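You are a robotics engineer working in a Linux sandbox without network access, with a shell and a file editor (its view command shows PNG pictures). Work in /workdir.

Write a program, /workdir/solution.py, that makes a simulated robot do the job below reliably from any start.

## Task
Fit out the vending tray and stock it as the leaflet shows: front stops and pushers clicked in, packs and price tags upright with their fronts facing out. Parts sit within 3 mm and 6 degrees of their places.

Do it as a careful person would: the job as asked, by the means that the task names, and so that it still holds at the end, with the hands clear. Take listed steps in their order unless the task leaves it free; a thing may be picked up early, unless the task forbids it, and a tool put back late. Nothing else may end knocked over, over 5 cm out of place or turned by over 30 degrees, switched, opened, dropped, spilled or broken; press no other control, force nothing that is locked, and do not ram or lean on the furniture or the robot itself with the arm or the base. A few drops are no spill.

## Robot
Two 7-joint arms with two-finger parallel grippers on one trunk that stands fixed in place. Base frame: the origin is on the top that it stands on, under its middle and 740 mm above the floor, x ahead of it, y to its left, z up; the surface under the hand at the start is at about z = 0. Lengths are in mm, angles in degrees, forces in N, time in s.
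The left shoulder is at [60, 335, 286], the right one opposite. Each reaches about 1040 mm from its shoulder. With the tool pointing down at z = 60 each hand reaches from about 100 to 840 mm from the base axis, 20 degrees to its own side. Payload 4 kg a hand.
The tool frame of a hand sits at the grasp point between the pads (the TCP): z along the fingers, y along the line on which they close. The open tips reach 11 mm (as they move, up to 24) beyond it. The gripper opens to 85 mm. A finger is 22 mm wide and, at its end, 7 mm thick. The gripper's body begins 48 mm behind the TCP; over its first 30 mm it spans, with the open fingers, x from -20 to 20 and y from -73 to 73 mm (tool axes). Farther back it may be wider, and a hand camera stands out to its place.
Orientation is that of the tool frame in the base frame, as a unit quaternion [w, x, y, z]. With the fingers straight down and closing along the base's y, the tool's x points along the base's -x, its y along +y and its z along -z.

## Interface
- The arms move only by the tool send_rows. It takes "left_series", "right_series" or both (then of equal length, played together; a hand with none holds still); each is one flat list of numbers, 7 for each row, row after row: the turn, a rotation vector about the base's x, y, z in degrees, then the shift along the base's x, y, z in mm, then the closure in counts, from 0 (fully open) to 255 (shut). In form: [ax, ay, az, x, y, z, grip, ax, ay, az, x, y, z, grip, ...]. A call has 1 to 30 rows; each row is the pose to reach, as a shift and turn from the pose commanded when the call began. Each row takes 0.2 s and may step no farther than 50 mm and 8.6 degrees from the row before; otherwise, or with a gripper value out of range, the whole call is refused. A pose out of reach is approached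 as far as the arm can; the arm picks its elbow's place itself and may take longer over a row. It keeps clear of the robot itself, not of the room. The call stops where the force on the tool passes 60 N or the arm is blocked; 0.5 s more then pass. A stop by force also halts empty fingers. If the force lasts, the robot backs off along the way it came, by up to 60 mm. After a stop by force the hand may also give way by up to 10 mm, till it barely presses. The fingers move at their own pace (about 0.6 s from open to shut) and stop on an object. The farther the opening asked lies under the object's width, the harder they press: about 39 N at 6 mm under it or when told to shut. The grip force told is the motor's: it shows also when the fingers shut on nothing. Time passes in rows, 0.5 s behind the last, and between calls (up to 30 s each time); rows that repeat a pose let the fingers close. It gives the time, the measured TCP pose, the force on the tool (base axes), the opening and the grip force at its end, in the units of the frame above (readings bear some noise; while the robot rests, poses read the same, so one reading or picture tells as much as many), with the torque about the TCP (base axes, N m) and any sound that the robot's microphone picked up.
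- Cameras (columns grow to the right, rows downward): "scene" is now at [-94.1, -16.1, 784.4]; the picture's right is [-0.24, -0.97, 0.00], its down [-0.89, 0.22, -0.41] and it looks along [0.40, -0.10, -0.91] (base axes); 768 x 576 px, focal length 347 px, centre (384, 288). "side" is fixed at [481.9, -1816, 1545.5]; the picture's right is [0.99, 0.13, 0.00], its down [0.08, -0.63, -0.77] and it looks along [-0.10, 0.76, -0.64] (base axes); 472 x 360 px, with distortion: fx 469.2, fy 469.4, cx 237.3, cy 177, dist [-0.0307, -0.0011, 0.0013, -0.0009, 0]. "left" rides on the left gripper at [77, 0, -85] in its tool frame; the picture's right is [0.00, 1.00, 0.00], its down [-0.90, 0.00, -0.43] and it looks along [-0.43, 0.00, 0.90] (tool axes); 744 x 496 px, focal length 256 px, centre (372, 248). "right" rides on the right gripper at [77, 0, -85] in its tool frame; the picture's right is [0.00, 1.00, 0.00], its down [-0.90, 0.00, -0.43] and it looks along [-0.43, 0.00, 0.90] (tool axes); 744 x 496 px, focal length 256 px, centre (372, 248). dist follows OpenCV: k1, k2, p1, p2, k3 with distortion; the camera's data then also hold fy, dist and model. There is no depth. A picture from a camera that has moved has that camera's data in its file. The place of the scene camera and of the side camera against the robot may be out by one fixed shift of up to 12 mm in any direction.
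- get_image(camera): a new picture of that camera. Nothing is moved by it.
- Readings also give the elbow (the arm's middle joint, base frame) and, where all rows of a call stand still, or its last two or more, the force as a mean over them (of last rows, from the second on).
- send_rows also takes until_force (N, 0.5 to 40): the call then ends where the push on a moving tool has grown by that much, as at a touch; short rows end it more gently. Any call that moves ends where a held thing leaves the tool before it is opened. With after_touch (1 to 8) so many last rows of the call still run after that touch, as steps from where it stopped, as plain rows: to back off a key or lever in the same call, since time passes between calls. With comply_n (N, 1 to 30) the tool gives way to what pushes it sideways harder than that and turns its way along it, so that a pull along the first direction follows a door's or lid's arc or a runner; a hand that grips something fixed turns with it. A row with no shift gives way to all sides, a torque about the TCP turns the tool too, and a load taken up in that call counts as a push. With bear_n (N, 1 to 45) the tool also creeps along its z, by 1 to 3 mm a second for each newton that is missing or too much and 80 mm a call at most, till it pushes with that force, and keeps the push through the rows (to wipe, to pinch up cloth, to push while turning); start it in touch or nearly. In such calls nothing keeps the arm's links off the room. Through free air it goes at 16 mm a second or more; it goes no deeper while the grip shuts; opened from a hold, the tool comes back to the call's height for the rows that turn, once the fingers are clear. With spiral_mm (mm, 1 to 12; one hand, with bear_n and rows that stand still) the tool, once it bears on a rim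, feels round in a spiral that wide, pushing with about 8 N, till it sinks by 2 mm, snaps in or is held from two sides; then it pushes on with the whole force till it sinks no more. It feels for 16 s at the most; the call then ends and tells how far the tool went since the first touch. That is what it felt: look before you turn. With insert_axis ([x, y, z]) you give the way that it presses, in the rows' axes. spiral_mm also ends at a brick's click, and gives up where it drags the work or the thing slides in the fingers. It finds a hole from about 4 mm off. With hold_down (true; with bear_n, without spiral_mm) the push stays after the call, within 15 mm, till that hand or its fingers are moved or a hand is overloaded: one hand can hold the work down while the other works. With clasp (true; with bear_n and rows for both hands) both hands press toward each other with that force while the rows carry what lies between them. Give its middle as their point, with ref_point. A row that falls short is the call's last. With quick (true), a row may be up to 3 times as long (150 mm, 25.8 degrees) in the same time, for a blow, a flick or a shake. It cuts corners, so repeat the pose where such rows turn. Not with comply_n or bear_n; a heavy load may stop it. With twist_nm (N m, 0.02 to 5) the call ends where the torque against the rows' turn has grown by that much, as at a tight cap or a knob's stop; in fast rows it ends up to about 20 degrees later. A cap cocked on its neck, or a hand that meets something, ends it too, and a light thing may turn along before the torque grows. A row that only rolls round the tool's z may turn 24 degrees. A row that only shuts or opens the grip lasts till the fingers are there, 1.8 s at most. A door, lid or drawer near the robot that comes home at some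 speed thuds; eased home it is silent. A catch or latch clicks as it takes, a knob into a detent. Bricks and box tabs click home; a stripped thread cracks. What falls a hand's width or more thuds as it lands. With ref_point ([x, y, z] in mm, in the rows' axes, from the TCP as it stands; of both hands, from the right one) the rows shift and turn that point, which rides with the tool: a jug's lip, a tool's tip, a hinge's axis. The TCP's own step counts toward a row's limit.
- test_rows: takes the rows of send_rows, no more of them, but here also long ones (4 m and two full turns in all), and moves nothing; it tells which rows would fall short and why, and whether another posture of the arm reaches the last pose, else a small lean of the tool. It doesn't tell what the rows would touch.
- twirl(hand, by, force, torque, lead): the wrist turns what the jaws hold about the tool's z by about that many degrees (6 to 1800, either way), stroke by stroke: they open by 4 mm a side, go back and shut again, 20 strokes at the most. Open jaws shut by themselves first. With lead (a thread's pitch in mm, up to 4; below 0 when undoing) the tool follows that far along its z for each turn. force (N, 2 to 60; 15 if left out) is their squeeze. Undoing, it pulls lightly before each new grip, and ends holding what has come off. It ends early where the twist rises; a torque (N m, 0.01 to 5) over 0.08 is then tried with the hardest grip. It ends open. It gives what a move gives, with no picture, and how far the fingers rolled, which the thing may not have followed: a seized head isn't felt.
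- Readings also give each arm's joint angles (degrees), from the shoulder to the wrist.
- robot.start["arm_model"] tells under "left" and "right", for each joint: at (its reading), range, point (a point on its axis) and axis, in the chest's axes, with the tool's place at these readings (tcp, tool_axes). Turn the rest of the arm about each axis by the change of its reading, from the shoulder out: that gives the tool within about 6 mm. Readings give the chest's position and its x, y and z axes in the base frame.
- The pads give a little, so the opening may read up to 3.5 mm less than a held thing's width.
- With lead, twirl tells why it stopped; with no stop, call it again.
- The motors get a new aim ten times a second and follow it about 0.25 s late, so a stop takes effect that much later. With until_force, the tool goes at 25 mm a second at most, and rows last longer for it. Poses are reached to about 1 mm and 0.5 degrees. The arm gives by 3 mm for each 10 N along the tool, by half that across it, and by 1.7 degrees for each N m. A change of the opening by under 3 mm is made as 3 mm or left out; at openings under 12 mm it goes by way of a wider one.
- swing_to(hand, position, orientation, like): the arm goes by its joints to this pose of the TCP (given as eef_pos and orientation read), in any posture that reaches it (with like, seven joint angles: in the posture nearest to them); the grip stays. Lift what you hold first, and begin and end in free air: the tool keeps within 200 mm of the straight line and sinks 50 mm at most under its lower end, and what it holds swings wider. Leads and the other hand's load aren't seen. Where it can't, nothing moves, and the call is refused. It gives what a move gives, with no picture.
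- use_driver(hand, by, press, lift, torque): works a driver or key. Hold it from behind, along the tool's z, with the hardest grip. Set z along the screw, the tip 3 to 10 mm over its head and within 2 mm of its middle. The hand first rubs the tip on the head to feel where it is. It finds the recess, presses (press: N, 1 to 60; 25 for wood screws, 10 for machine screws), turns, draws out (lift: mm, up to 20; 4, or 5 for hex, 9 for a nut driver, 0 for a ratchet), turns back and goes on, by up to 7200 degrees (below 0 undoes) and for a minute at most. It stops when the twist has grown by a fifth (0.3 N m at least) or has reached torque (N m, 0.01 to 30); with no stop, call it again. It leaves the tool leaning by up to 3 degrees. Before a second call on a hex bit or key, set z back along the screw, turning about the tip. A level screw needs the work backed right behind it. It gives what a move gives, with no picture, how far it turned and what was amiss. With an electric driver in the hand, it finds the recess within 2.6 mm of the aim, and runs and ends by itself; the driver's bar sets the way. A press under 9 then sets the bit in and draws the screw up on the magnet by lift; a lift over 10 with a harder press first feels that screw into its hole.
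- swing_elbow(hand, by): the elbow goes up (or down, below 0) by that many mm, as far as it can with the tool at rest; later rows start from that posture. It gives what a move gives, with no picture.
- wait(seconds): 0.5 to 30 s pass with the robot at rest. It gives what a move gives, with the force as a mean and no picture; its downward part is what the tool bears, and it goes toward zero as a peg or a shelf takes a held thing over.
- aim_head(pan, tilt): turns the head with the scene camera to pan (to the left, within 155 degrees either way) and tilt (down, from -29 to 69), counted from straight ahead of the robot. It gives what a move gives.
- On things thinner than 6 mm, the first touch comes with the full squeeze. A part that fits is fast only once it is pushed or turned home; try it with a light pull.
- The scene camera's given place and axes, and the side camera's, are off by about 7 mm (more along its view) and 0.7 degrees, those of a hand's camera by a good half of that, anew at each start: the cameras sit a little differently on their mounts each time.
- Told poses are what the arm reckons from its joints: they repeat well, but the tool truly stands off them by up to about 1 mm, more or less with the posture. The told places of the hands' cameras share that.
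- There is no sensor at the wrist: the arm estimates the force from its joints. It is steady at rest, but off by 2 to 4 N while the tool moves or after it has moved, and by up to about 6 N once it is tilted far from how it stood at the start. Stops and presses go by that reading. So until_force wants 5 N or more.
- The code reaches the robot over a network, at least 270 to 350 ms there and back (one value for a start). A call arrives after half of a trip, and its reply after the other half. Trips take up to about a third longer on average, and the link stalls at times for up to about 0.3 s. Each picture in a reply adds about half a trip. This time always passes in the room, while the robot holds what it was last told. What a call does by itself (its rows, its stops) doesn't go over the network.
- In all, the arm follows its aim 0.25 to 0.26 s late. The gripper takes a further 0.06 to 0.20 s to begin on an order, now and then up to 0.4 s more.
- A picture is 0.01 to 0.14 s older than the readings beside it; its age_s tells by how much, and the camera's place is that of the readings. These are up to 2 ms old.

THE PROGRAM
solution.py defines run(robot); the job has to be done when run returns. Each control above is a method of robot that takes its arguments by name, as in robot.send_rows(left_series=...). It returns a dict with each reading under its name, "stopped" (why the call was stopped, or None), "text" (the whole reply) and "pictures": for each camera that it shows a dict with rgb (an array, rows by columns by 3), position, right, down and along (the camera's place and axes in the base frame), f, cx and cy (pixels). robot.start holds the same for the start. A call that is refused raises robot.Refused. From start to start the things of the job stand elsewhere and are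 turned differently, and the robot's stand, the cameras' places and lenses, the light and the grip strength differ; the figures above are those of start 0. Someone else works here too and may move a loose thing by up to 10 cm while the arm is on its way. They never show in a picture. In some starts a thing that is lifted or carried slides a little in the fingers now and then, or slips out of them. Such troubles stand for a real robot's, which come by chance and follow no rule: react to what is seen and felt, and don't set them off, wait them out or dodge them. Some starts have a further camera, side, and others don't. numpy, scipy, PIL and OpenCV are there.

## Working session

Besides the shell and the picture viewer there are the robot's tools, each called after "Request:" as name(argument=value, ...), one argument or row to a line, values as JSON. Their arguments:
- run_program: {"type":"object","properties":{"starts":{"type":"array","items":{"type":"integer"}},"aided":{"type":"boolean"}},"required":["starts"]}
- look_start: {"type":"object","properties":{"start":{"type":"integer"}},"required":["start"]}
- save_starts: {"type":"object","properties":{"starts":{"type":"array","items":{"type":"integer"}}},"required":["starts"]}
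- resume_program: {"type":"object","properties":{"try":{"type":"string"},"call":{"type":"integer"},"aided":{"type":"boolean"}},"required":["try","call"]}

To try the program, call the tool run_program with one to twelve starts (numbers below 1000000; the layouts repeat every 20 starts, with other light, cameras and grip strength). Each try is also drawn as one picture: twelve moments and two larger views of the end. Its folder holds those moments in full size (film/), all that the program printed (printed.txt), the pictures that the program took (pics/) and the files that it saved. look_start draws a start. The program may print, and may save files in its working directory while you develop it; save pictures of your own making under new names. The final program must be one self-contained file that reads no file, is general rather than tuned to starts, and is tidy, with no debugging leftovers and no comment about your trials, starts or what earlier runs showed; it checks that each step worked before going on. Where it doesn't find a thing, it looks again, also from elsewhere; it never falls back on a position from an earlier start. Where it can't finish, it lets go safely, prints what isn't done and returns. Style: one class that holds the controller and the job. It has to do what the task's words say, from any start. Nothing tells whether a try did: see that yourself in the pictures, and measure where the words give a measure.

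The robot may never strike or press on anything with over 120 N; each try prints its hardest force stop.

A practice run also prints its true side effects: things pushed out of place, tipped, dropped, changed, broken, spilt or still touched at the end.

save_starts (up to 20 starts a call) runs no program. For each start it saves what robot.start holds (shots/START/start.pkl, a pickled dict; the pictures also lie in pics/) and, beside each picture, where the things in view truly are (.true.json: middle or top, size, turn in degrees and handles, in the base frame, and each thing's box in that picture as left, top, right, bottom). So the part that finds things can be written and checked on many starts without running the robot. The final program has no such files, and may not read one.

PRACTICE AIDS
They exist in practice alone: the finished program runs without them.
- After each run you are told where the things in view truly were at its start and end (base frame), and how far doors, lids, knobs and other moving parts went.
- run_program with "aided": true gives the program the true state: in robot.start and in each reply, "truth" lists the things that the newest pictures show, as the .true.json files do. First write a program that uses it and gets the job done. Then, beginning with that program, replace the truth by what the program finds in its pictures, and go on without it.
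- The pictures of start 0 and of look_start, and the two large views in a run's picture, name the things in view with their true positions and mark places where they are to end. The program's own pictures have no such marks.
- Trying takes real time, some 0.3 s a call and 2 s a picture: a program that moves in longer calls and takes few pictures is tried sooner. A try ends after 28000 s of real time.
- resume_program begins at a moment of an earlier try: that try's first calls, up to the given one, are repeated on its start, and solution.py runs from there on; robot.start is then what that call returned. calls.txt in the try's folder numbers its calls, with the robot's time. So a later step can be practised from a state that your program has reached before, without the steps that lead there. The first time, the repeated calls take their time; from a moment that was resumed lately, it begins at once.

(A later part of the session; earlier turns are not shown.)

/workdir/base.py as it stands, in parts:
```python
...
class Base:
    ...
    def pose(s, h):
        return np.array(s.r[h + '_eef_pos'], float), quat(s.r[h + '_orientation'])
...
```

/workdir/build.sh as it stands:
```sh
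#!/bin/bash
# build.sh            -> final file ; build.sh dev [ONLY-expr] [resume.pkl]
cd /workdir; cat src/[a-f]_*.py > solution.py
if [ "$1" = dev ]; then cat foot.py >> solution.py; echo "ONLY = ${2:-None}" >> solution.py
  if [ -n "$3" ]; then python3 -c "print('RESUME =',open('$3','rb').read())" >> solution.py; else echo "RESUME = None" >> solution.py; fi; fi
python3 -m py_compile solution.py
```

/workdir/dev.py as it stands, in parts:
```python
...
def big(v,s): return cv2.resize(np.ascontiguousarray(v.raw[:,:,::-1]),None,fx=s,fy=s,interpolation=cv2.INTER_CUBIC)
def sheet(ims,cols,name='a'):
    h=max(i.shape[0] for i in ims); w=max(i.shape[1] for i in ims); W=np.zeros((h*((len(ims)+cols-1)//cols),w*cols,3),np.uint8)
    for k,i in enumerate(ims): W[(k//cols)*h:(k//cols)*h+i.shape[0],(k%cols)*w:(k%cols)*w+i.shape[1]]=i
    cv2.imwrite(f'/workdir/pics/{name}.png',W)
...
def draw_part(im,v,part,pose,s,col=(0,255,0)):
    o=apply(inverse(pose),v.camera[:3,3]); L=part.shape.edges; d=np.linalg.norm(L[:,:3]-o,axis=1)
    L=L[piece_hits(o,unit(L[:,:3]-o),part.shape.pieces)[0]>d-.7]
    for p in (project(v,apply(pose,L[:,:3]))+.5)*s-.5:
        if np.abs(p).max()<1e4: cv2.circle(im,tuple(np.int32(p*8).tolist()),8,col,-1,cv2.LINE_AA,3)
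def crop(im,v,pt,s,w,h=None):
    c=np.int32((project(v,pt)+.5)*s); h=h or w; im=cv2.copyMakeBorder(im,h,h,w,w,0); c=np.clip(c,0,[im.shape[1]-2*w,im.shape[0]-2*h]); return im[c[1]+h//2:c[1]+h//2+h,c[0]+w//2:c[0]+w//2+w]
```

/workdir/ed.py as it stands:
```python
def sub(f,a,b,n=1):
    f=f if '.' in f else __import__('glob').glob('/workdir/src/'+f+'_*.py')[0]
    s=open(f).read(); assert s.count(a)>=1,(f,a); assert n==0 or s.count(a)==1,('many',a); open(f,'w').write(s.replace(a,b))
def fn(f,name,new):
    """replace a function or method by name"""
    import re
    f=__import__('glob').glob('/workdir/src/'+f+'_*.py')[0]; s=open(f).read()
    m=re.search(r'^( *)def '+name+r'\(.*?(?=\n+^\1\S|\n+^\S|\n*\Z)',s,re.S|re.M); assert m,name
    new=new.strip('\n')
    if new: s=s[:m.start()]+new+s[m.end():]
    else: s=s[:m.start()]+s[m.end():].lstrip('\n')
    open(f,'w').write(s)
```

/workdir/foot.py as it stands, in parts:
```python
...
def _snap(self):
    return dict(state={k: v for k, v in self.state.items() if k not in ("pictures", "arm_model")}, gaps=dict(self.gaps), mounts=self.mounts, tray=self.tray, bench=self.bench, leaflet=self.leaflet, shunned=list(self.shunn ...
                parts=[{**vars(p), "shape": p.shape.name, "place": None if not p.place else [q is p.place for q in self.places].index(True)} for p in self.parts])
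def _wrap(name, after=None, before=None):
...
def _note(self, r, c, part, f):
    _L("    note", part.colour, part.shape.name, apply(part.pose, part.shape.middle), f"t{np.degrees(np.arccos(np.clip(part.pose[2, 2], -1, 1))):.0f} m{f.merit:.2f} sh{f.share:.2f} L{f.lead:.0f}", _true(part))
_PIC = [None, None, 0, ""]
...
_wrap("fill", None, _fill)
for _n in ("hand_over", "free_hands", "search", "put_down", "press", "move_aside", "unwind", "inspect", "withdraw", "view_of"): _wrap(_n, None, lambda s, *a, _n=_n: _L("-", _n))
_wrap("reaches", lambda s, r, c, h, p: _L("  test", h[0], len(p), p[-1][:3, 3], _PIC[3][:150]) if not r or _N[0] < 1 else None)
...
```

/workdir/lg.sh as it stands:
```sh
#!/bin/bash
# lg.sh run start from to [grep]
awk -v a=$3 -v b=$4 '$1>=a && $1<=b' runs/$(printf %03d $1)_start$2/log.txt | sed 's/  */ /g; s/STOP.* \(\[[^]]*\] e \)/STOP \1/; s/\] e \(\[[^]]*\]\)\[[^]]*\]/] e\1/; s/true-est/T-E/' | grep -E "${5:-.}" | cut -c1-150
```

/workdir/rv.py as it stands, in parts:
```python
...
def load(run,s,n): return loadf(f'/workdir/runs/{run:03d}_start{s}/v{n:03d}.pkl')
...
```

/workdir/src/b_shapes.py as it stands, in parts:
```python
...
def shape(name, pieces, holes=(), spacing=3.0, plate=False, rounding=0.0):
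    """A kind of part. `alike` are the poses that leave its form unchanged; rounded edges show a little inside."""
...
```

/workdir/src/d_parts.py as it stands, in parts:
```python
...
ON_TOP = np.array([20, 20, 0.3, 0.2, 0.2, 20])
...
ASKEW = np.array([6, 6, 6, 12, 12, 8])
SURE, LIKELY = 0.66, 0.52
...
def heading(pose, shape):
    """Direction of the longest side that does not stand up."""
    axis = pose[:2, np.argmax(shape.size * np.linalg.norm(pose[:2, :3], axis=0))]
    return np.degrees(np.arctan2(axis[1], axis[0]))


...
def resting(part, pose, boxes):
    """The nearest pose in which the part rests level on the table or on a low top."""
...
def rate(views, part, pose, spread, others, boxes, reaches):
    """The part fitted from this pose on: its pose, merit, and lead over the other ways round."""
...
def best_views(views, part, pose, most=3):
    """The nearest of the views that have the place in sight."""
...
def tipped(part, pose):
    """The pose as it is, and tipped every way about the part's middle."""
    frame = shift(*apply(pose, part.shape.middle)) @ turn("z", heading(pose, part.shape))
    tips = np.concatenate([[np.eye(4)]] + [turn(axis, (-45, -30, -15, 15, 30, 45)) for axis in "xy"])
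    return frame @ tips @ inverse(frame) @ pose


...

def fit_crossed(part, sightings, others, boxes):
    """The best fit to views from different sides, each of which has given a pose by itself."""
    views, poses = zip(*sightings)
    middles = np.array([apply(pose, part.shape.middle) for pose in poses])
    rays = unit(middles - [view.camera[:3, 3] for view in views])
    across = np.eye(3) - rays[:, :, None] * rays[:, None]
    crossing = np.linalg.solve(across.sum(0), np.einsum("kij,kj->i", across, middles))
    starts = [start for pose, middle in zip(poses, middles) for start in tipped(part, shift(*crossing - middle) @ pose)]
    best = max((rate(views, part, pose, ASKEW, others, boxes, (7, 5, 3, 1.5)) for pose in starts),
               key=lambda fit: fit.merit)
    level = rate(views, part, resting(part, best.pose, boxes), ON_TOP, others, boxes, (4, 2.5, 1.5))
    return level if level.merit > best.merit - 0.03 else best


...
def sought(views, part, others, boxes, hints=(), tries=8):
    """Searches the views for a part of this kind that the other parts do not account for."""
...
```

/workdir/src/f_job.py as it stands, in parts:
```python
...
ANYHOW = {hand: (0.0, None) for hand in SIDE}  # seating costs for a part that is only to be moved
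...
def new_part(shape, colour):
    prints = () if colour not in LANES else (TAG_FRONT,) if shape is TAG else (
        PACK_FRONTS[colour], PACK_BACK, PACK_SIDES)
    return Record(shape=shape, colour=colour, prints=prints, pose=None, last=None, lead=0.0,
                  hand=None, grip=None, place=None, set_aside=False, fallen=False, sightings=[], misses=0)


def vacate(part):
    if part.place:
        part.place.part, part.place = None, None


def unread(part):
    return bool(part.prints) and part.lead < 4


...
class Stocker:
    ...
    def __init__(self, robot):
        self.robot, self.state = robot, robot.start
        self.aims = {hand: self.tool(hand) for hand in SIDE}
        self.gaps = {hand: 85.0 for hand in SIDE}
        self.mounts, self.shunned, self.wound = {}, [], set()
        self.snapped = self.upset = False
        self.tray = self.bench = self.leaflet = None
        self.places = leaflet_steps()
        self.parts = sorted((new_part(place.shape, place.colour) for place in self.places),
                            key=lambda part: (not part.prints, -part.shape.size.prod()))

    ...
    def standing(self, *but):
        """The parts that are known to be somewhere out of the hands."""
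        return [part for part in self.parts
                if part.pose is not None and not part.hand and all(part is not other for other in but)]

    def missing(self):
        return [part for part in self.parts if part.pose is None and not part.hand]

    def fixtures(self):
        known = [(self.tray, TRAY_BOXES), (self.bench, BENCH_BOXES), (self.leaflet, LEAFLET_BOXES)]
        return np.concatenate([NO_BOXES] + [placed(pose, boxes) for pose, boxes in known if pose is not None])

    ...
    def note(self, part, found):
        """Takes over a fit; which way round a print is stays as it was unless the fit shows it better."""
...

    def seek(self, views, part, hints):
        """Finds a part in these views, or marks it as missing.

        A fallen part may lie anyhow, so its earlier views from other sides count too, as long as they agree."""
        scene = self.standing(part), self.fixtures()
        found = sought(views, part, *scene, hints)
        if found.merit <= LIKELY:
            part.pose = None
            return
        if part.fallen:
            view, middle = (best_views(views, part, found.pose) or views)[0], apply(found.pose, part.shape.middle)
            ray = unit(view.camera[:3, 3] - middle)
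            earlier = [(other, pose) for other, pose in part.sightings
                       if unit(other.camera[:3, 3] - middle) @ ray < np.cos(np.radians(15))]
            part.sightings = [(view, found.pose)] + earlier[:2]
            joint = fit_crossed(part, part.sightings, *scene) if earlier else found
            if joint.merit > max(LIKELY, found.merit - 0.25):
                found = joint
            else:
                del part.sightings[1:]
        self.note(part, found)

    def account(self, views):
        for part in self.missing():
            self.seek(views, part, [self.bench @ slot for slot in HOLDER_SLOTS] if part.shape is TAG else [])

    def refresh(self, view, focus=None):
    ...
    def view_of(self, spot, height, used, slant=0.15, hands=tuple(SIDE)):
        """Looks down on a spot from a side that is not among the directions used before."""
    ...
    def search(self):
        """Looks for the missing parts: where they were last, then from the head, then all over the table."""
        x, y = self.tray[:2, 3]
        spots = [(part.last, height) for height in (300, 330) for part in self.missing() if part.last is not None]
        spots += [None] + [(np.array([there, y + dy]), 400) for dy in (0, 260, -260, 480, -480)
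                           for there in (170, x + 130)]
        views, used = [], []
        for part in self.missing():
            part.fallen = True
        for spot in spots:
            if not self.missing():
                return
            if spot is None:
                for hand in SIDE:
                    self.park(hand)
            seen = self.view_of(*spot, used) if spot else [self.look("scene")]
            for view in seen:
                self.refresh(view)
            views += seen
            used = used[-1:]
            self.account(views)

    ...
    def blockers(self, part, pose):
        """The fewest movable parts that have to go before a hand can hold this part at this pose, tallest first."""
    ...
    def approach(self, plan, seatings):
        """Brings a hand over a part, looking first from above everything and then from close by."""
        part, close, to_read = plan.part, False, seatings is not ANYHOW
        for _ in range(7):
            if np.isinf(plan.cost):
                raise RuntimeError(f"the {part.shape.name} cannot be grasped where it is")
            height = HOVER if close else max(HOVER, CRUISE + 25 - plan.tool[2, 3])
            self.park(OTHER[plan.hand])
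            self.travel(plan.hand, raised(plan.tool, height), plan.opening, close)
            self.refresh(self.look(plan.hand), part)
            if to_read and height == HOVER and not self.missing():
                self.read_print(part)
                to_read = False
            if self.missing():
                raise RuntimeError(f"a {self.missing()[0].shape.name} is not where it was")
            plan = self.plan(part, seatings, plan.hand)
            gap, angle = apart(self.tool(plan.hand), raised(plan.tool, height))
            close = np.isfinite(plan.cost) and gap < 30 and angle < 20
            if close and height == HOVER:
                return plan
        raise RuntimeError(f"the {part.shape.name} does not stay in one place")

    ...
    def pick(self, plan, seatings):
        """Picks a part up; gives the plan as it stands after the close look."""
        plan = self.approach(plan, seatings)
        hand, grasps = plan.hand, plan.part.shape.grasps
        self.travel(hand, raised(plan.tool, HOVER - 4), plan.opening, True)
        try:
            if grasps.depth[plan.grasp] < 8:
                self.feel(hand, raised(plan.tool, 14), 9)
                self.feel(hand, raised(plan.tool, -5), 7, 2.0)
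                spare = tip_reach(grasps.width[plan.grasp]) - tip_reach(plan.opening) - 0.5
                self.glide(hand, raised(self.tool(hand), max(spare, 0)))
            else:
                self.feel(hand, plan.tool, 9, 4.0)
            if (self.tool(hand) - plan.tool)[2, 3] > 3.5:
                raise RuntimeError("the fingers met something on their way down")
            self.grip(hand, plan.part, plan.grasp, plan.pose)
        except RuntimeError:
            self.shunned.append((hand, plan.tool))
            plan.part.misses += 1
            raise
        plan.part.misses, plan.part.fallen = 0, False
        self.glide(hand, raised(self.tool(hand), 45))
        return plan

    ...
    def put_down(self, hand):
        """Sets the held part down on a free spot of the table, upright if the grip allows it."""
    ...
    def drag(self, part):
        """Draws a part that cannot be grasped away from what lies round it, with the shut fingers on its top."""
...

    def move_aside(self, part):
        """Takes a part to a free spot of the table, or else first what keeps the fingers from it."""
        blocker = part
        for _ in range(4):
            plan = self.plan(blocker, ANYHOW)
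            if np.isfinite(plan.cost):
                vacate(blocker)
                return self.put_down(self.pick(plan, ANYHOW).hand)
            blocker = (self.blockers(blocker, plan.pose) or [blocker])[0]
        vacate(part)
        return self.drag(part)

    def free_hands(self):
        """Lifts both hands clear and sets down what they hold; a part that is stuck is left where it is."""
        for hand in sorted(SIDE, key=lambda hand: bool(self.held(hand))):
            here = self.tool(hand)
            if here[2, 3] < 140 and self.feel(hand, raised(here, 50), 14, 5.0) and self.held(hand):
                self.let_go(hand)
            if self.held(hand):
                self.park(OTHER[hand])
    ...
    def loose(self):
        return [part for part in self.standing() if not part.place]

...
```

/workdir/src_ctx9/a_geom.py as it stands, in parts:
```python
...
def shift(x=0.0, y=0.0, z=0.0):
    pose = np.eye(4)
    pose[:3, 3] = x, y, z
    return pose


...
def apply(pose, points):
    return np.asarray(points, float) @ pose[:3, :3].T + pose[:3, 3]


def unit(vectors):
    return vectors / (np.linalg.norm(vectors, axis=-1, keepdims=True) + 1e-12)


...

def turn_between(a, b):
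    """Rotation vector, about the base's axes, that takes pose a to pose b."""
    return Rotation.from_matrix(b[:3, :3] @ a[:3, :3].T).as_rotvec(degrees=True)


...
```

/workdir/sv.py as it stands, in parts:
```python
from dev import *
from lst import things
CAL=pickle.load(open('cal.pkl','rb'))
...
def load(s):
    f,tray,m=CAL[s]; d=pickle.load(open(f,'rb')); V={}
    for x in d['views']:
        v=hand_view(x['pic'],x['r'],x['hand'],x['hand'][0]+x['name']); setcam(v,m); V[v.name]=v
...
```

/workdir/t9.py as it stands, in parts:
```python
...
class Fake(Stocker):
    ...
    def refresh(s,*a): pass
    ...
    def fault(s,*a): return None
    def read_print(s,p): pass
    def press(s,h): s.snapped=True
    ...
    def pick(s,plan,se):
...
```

```bash
cd /workdir && export OMP_NUM_THREADS=1 && python3 - <<'E'
from ed import *
sub('f','''def unread(part):
    return bool(part.prints) and part.lead < 4
''','''def unsettle(part):
    """Marks a part as one that may lie anyhow, and has to be seen anew from several sides."""
    part.fallen, part.sightings = True, []


def unsettled(part):
    return part.fallen and len(part.sightings) < 3


def unread(part):
    return bool(part.prints) and part.lead < 4
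''')
sub('f','''        for part in self.missing():
            part.fallen = True
''','''        for part in self.missing():
            unsettle(part)
''')
fn('f','read_print','''
    def study(self, part, unsure, used):
        """Looks at a part from sides other than the used ones for as long as it is unsure."""
        for _ in range(3):
            for view in self.view_of(part.last, 250, used, 0.45) if unsure(part) else ():
                known = part.pose
                self.refresh(view, part)
                part.pose = known if part.pose is None else part.pose
''')
sub('f','''                self.read_print(part)
''','''                self.study(part, unread, [direction(part.pose[:, 0]) + way for way in (90, -90)])
''')
sub('f','''        raise RuntimeError(f"the {part.shape.name} does not stay in one place")''','''        unsettle(part)
        raise RuntimeError(f"the {part.shape.name} does not stay in one place")''')
sub('f','''            plan.part.misses += 1
''','''            plan.part.misses += 1
            unsettle(plan.part)
''')
sub('f','''            part.fallen = True
            self.seek([view], part, [part.pose])''','''            unsettle(part)
            self.seek([view], part, [part.pose])''')
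sub('f','''            part.fallen = True
            self.seek(views, part, [part.pose])''','''            unsettle(part)
            self.seek(views, part, [part.pose])''')
sub('f','''            self.upset = False
        for place''','''            self.upset = False
        for part in filter(unsettled, self.loose()):
            self.study(part, unsettled, [direction(part.last - view.camera[:3, 3]) for view, _ in part.sightings])
        for place''')
fn('f','move_aside','''
    def move_aside(self, part):
        """Takes a part to a free spot of the table, after whatever keeps the fingers from it."""
        first = part
        for _ in range(10):
            plan = self.plan(first, ANYHOW)
            if np.isinf(plan.cost):
                first = (self.blockers(first, plan.pose) or [part])[0]
                if first is part:
                    break
            else:
                vacate(first)
                self.put_down(self.pick(plan, ANYHOW).hand)
                if first is part:
                    return
                first = part
        vacate(part)
        self.drag(part)
''')
sub('a','''def turn_between(a, b):''','''def direction(vector):
    """Which way a vector points, seen from above."""
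    return np.degrees(np.arctan2(vector[1], vector[0]))


def turn_between(a, b):''')
sub('d','''    axis = pose[:2, np.argmax(shape.size * np.linalg.norm(pose[:2, :3], axis=0))]
    return np.degrees(np.arctan2(axis[1], axis[0]))''','''    return direction(pose[:, np.argmax(shape.size * np.linalg.norm(pose[:2, :3], axis=0))])''')
sub('foot.py','parts=[{**vars(p), "shape"','parts=[{**vars(p), "sightings": [], "shape"')
sub('foot.py','''f"t{np.degrees(np.arccos(np.clip(part.pose[2, 2], -1, 1))):.0f} m''','''f"{len(part.sightings) * part.fallen}v t{np.degrees(np.arccos(np.clip(part.pose[2, 2], -1, 1))):.0f} m''')
sub('t9.py','def read_print(s,p): pass','def study(s,*a): pass')
E
./build.sh dev; cut -c1-300 /tmp/a.txt | tail -4; ./lg.sh 17 64 255 420 'look|note white|!!|STIR|LOW|- (put|search|hand)|==|FIT' | cut -c1-120
```

```text
017_start79 front stop 35:1v m0.95 163,206,15 t0 | 36:1v m1.01 163,206,15 t0 | 37:1v m1.02 163,206,15 t0 3s
017_start79 pusher 44:1v m0.84 350,419,12 t90 | 45:1v m0.79 351,419,12 t90 | 46:1v m0.80 350,419,12 t90 6s
017_start79 pusher 53:1v m0.87 367,403,12 t90 | 54:2v m0.96 367,403,12 t90 | 55:2v m0.97 367,404,10 t90 3s
017_start79 price tag 67:1v m0.76 458,-48,28 t15 | 68:1v m0.71 457,-51,28 t17 | 69:2v m0.76 457,-46,22 t63 | 70:3v m0.77 458,-48,18 t8 | 71:2v m0.80 458,-48,29 t70 | 72:2v m0.83 458,-48,28 t71 | 73:2v m0.82 458,-50,20 t0 9s
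 255.2 look 26 left call 114 [-44 34 -76 126 42 53 -58]
 255.2 note white divider [342.4 276.8 24.1] t0 m0.69 sh1.00 L0 
 258.9 look 27 left call 117 [-37 36 -67 130 49 46 -64]
 258.9 note white divider [341.9 276.7 24.1] t0 m0.77 sh1.00 L0 
 268.8 !! send the divider left the hand
 268.8 == fill ['white divider at x -8, y 100'] call 121
 271.8 - search
 277.1 look 28 left call 125 [ -44 64 -113 115 56 98 71]
 277.1 note white divider [344.4 277.9 35.3] t3 m0.84 sh1.00 L0 
 288.7 look 29 left call 128 [-39 32 -73 126 42 54 -60]
 288.7 note white divider [334.3 276.5 37.5] t2 m0.70 sh1.00 L0 
 297.9 look 30 left call 131 [-39 33 -70 131 48 47 -65]
 297.9 note white divider [293.3 128.6 36. ] t55 m0.67 sh0.92 L0 
 321.8 look 31 right call 137 [ 89 68 53 45 -26 111 -51]
 321.8 !! pick a divider is not where it was
 321.8 == fill ['white divider at x -8, y 100'] call 137
 321.8 - search
 332.8 look 32 right call 140 [ 98 40 56 81 -34 76 -40]
 332.8 note white divider [343.4 267.6 37.3] t8 m0.82 sh1.00 L0 
 344.2 look 33 right call 143 [ 77 61 17 39 1 84 114]
 344.2 note white divider [336. 277.3 37.3] t1 m0.68 sh0.96 L0 
 349.7 look 34 right call 146 [ 68 60 9 43 -8 78 119]
 349.7 note white divider [329.6 277.4 38.7] t2 m0.66 sh1.00 L0 
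 367.1 look 35 right call 153 [ 69 38 9 98 -8 45 124] HELD 
 389.8 STIR False [-0.9 0.7 20.7] -> [ 0.1 0.2 20.6] 18s
 389.8 LOW [ 0.1 0.2 20.6]
 389.8 !! seat the divider does not go into its place
 389.8 == fill ['white divider at x -8, y 100'] call 165
 391.6 !! send the divider left the hand
 391.6 == fill ['white divider at x -8, y 100'] call 166
 394.6 - search
 396.6 look 36 right call 170 [ 66 30 10 84 -5 67 125]
 396.6 note white divider [290.2 99.5 46.7] t2 m0.86 sh1.00 L0 
 401.1 look 37 right call 173 [ 65 34 7 91 -7 57 125]
 401.1 note white divider [289.7 99.5 47.3] t1 m0.79 sh1.00 L0 
 405.5 look 38 right call 176 [ 66 35 9 93 -8 53 126]
 405.5 note white divider [289.6 99.4 46.8] t1 m0.78 sh1.00 L0 
 416.0 - put_down
```

```bash
cd /workdir && export OMP_NUM_THREADS=1 && cat > t18.py <<'E'
# joint fit over given views: run start name n n n
from rv import *
ims=[]
for a in sys.argv[1:]:
    run,s,name,ns=a.split(':'); p0=None; V=[]
    for n in ns.split(','):
        J,v,T=load(int(run),int(s),int(n)); V.append(v)
        if p0 is None: j=[j for j,p in enumerate(J.parts) if name in p.colour+' '+p.shape.name and p.pose is None and not p.hand][0]
        p=J.parts[j]; p.pose,p.sightings=(p0.pose,p0.sightings) if p0 else (None,[]); p.fallen=True
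        M=[]; J.note=lambda p,f,o=J.note:(M.append(f.merit),o(p,f)); J.seek([v],p,[] if p.pose is None else [p.pose]); p0=p
        print(n,len(p.sightings),np.round(M,2),*(() if p.pose is None else (apply(p.pose,p.shape.middle).round(1),'up',p.pose[2,:3].round(2),'single',apply(p.sightings[0][1],p.shape.middle).round(),p.sightings[0][1][2,:3].round(2))))
    mid=apply(p.pose,p.shape.middle)
    for v in V[-3:]:
        z=int(np.clip(round(420/(p.shape.size.max()*1.7*256/np.linalg.norm(v.camera[:3,3]-mid))),1,8)); im=big(v,z); draw_part(im,v,p,p.pose,z); ims.append(crop(im,v,mid,z,420))
sheet(ims,3)
E
python3 t18.py "17:79:teal price:67,77,78" "17:79:teal price:67,69,71,72"
```

```text
67 1 [0.76] [457.7 -48.5  28.1] up [-0.01  0.25  0.97] single [458. -48.  28.] [-0.01  0.25  0.97]
77 2 [0.62] [459.5 -51.9  26.1] up [ 0.18 -0.16  0.97] single [461. -50.  31.] [0.49 0.02 0.87]
78 3 [0.74] [458.8 -51.7  23.4] up [ 0.11 -0.22  0.97] single [455. -50.  20.] [ 0. -0.  1.]
67 1 [0.76] [457.7 -48.5  28.1] up [-0.01  0.25  0.97] single [458. -48.  28.] [-0.01  0.25  0.97]
69 2 [0.76] [457.3 -45.6  20.2] up [ 0.01 -0.91  0.41] single [459. -52.  25.] [-0.15  0.29  0.95]
71 1 [0.68] [459.6 -52.2  26.9] up [-0.18 -0.19 -0.97] single [460. -52.  27.] [-0.18 -0.19 -0.97]
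72 2 [0.79] [457.5 -49.6  20.1] up [ 0. -0.  1.] single [458. -49.  20.] [ 0. -0.  1.]
```

View /workdir/pics/a.png

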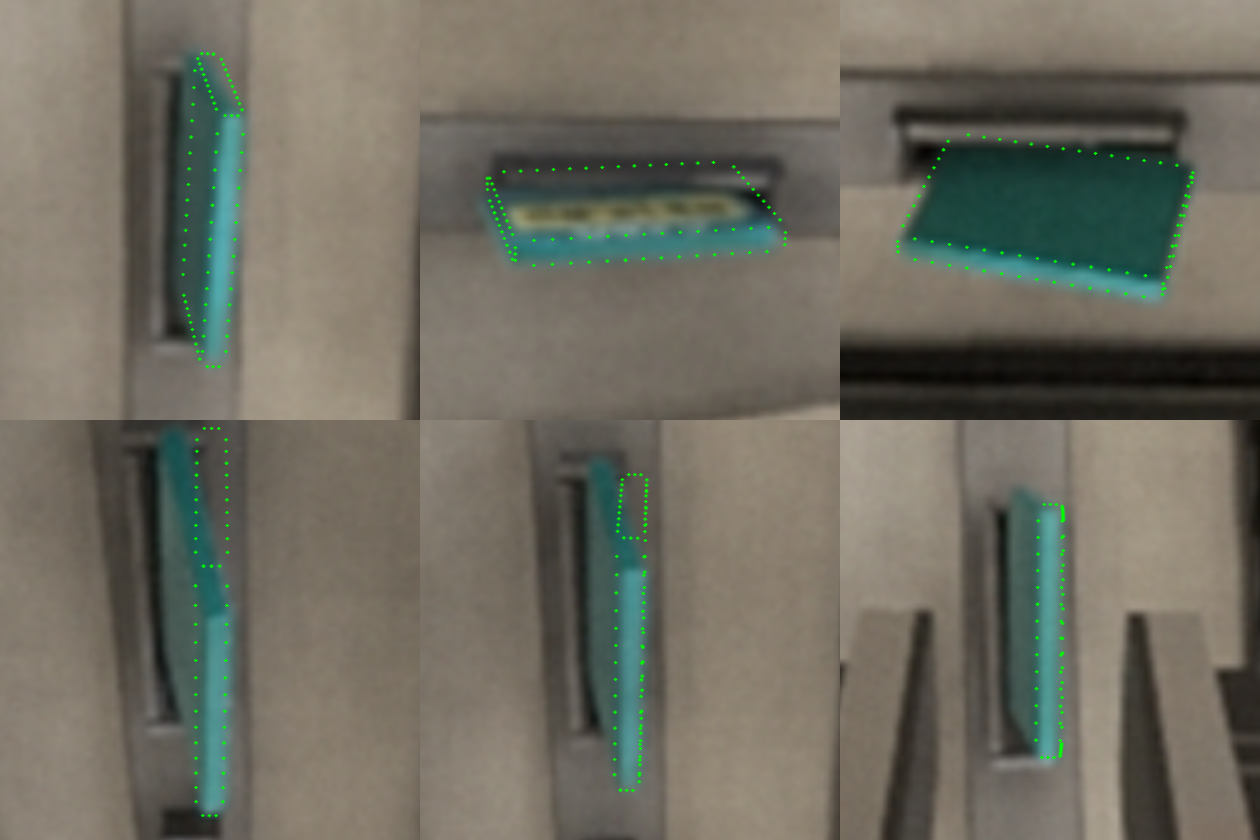

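```bash
cd /workdir && export OMP_NUM_THREADS=1 && python3 - <<'E'
from ed import *
fn('d','fit_crossed','''
def fit_crossed(views, part, pose, others, boxes):
    """The best fit to views from different sides: the first shows the part at pose, the rest where it was thought."""
    middles = np.array([apply(seen, part.shape.middle) for seen in [pose] + [part.pose] * len(views[1:])])
    rays = unit(middles - [view.camera[:3, 3] for view in views])
    across = np.eye(3) - rays[:, :, None] * rays[:, None]
    crossing = np.linalg.solve(across.sum(0), np.einsum("kij,kj->i", across, middles))
    starts = [start for seen, middle in zip((pose, part.pose), middles)
              for start in tipped(part, shift(*crossing - middle) @ seen)]
    best = max((rate(views, part, start, ASKEW, others, boxes, (7, 5, 3, 1.5)) for start in [part.pose] + starts),
               key=lambda fit: fit.merit)
    level = rate(views, part, resting(part, best.pose, boxes), ON_TOP, others, boxes, (4, 2.5, 1.5))
    return level if level.merit > best.merit - 0.03 else best
''')
fn('f','seek','''
    def seek(self, views, part, hints):
        """Finds a part in these views, or marks it as missing.

        A fallen part may lie anyhow, so its earlier views from other sides count too, as long as they agree."""
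        scene = self.standing(part), self.fixtures()
        found = sought(views, part, *scene, hints)
        if found.merit <= LIKELY:
            part.pose = None
            return
        if part.fallen:
            view, middle = (best_views(views, part, found.pose) or views)[0], apply(found.pose, part.shape.middle)
            ray = unit(view.camera[:3, 3] - middle)
            earlier = [other for other in part.views if unit(other.camera[:3, 3] - middle) @ ray < np.cos(np.radians(15))]
            part.views = [view]
            if earlier and part.pose is not None:
                joint = fit_crossed([view] + earlier[-4:], part, found.pose, *scene)
                if joint.merit > max(LIKELY, found.merit - 0.25):
                    found, part.views = joint, [view] + earlier[-4:]
        self.note(part, found)
''')
sub('f','sightings=[], misses','views=[], misses')
sub('f','part.fallen, part.sightings = True, []','part.fallen, part.views = True, []')
sub('f','len(part.sightings) < 3','len(part.views) < 3')
sub('f','for view, _ in part.sightings])','for view in part.views])')
sub('foot.py','"sightings": []','"views": []'); sub('foot.py','part.sightings','part.views')
sub('t17.py','sightings','views',0); sub('t18.py','sightings','views',0)
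sub('t18.py',",'single',apply(p.views[0][1],p.shape.middle).round(),p.views[0][1][2,:3].round(2)",'')
E
python3 t18.py "17:79:teal price:67,77,78,69,71,72,73,74" "17:68:purple price:55,58,59,62,63,64" "17:64:divider:28,29,30,32,33,34"
```

```text
67 1 [0.76] [457.7 -48.5  28.1] up [-0.01  0.25  0.97]
77 2 [0.62] [459.5 -51.9  26.1] up [ 0.18 -0.16  0.97]
78 3 [0.76] [459.9 -51.8  23.2] up [ 0.18 -0.22  0.96]
69 4 [0.72] [459.9 -51.8  23.8] up [ 0.18 -0.25  0.95]
71 3 [0.74] [459.6 -51.6  22.9] up [ 0.17 -0.21  0.96]
72 4 [0.74] [459.4 -51.7  22.7] up [ 0.14 -0.23  0.96]
73 4 [0.75] [459.2 -51.6  22.7] up [ 0.13 -0.21  0.97]
74 4 [0.76] [459.7 -51.7  22.8] up [ 0.15 -0.22  0.96]
55 1 [0.89] [461.9 -25.   20. ] up [-0. -0.  1.]
58 2 [0.79] [461.6 -25.1  20. ] up [-0. -0.  1.]
59 3 [0.85] [461.9 -25.1  20. ] up [-0. -0.  1.]
62 3 [0.85] [461.7 -24.9  20. ] up [-0. -0.  1.]
63 4 [0.86] [461.7 -24.9  20. ] up [-0. -0.  1.]
64 4 [0.86] [461.8 -24.9  20. ] up [-0. -0.  1.]
28 1 [0.88] [341.9 277.5  24.1] up [-0.  0.  1.]
29 2 [0.82] [342.1 277.   24.1] up [-0.  0.  1.]
30 2 [0.81] [341.9 277.2  24.1] up [0. 0. 1.]
32 3 [0.84] [341.7 277.2  24.1] up [0. 0. 1.]
33 4 [0.82] [341.7 277.2  24.1] up [0. 0. 1.]
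34 4 [0.83] [341.7 277.3  24.1] up [0. 0. 1.]
```

```bash
cd /workdir && export OMP_NUM_THREADS=1 && ./build.sh dev && rm -rf src_ctx9 && cp -r src src_ctx9 && timeout 400 python3 t9.py 10 | cut -c1-420
```

```text
## 10 [285. -50.] 12 worst (np.float64(7.73466950847974), 'right', array([ 405., -342.,  275.])) 162
HIGH blue front stop [179. 277.  -0.] 30 left  4.5 reach 0.5 0.3 pick 0.9 hold 1.0 seatgrasp 1.4 total 2.1 w 3 [ 6.  1. 26.] any 0.9
HIGH purple small pack [ 173. -340.   -0.] 13 left  3.9 reach 0.0 0.1 pick 0.2 hold 0.6 seatgrasp 2.7 total 2.8 w 50.0 [-3.  0. 67.] any 0.7
HIGH purple small pack [ 285. -370.    0.] 60 left  3.6 reach 0.1 0.2 pick 0.3 hold 0.6 seatgrasp 2.7 total 2.8 w 50.0 [-3.  0. 67.] any 0.3
The tray is fitted out and stocked.
    [l-1.0] di:l [l-0.8] di:l [l-0.7] di:l [l-0.6] di:l [r0.6] fr:r [l3.0/30] fr:l/30 [rH6.4] fr:l [l-0.8] pu:l [l-0.8] pu:l [r-0.3] pu:r [r-0.7] pr:r [r-0.6] pr:r [l-0.7] pr:l [l-0.4] [l-0.8] sm:l [l2.5/15] [l2.6/15] sm:l/15 [l-0.8] sm:l ASIDE [l-0.7/15] [l-0.0] sm:l [r-0.8] la:r | worst (np.float64(7.908483207389478), 'left', array([350., 482., 232.])) j7 162 rows 2081 136s
```

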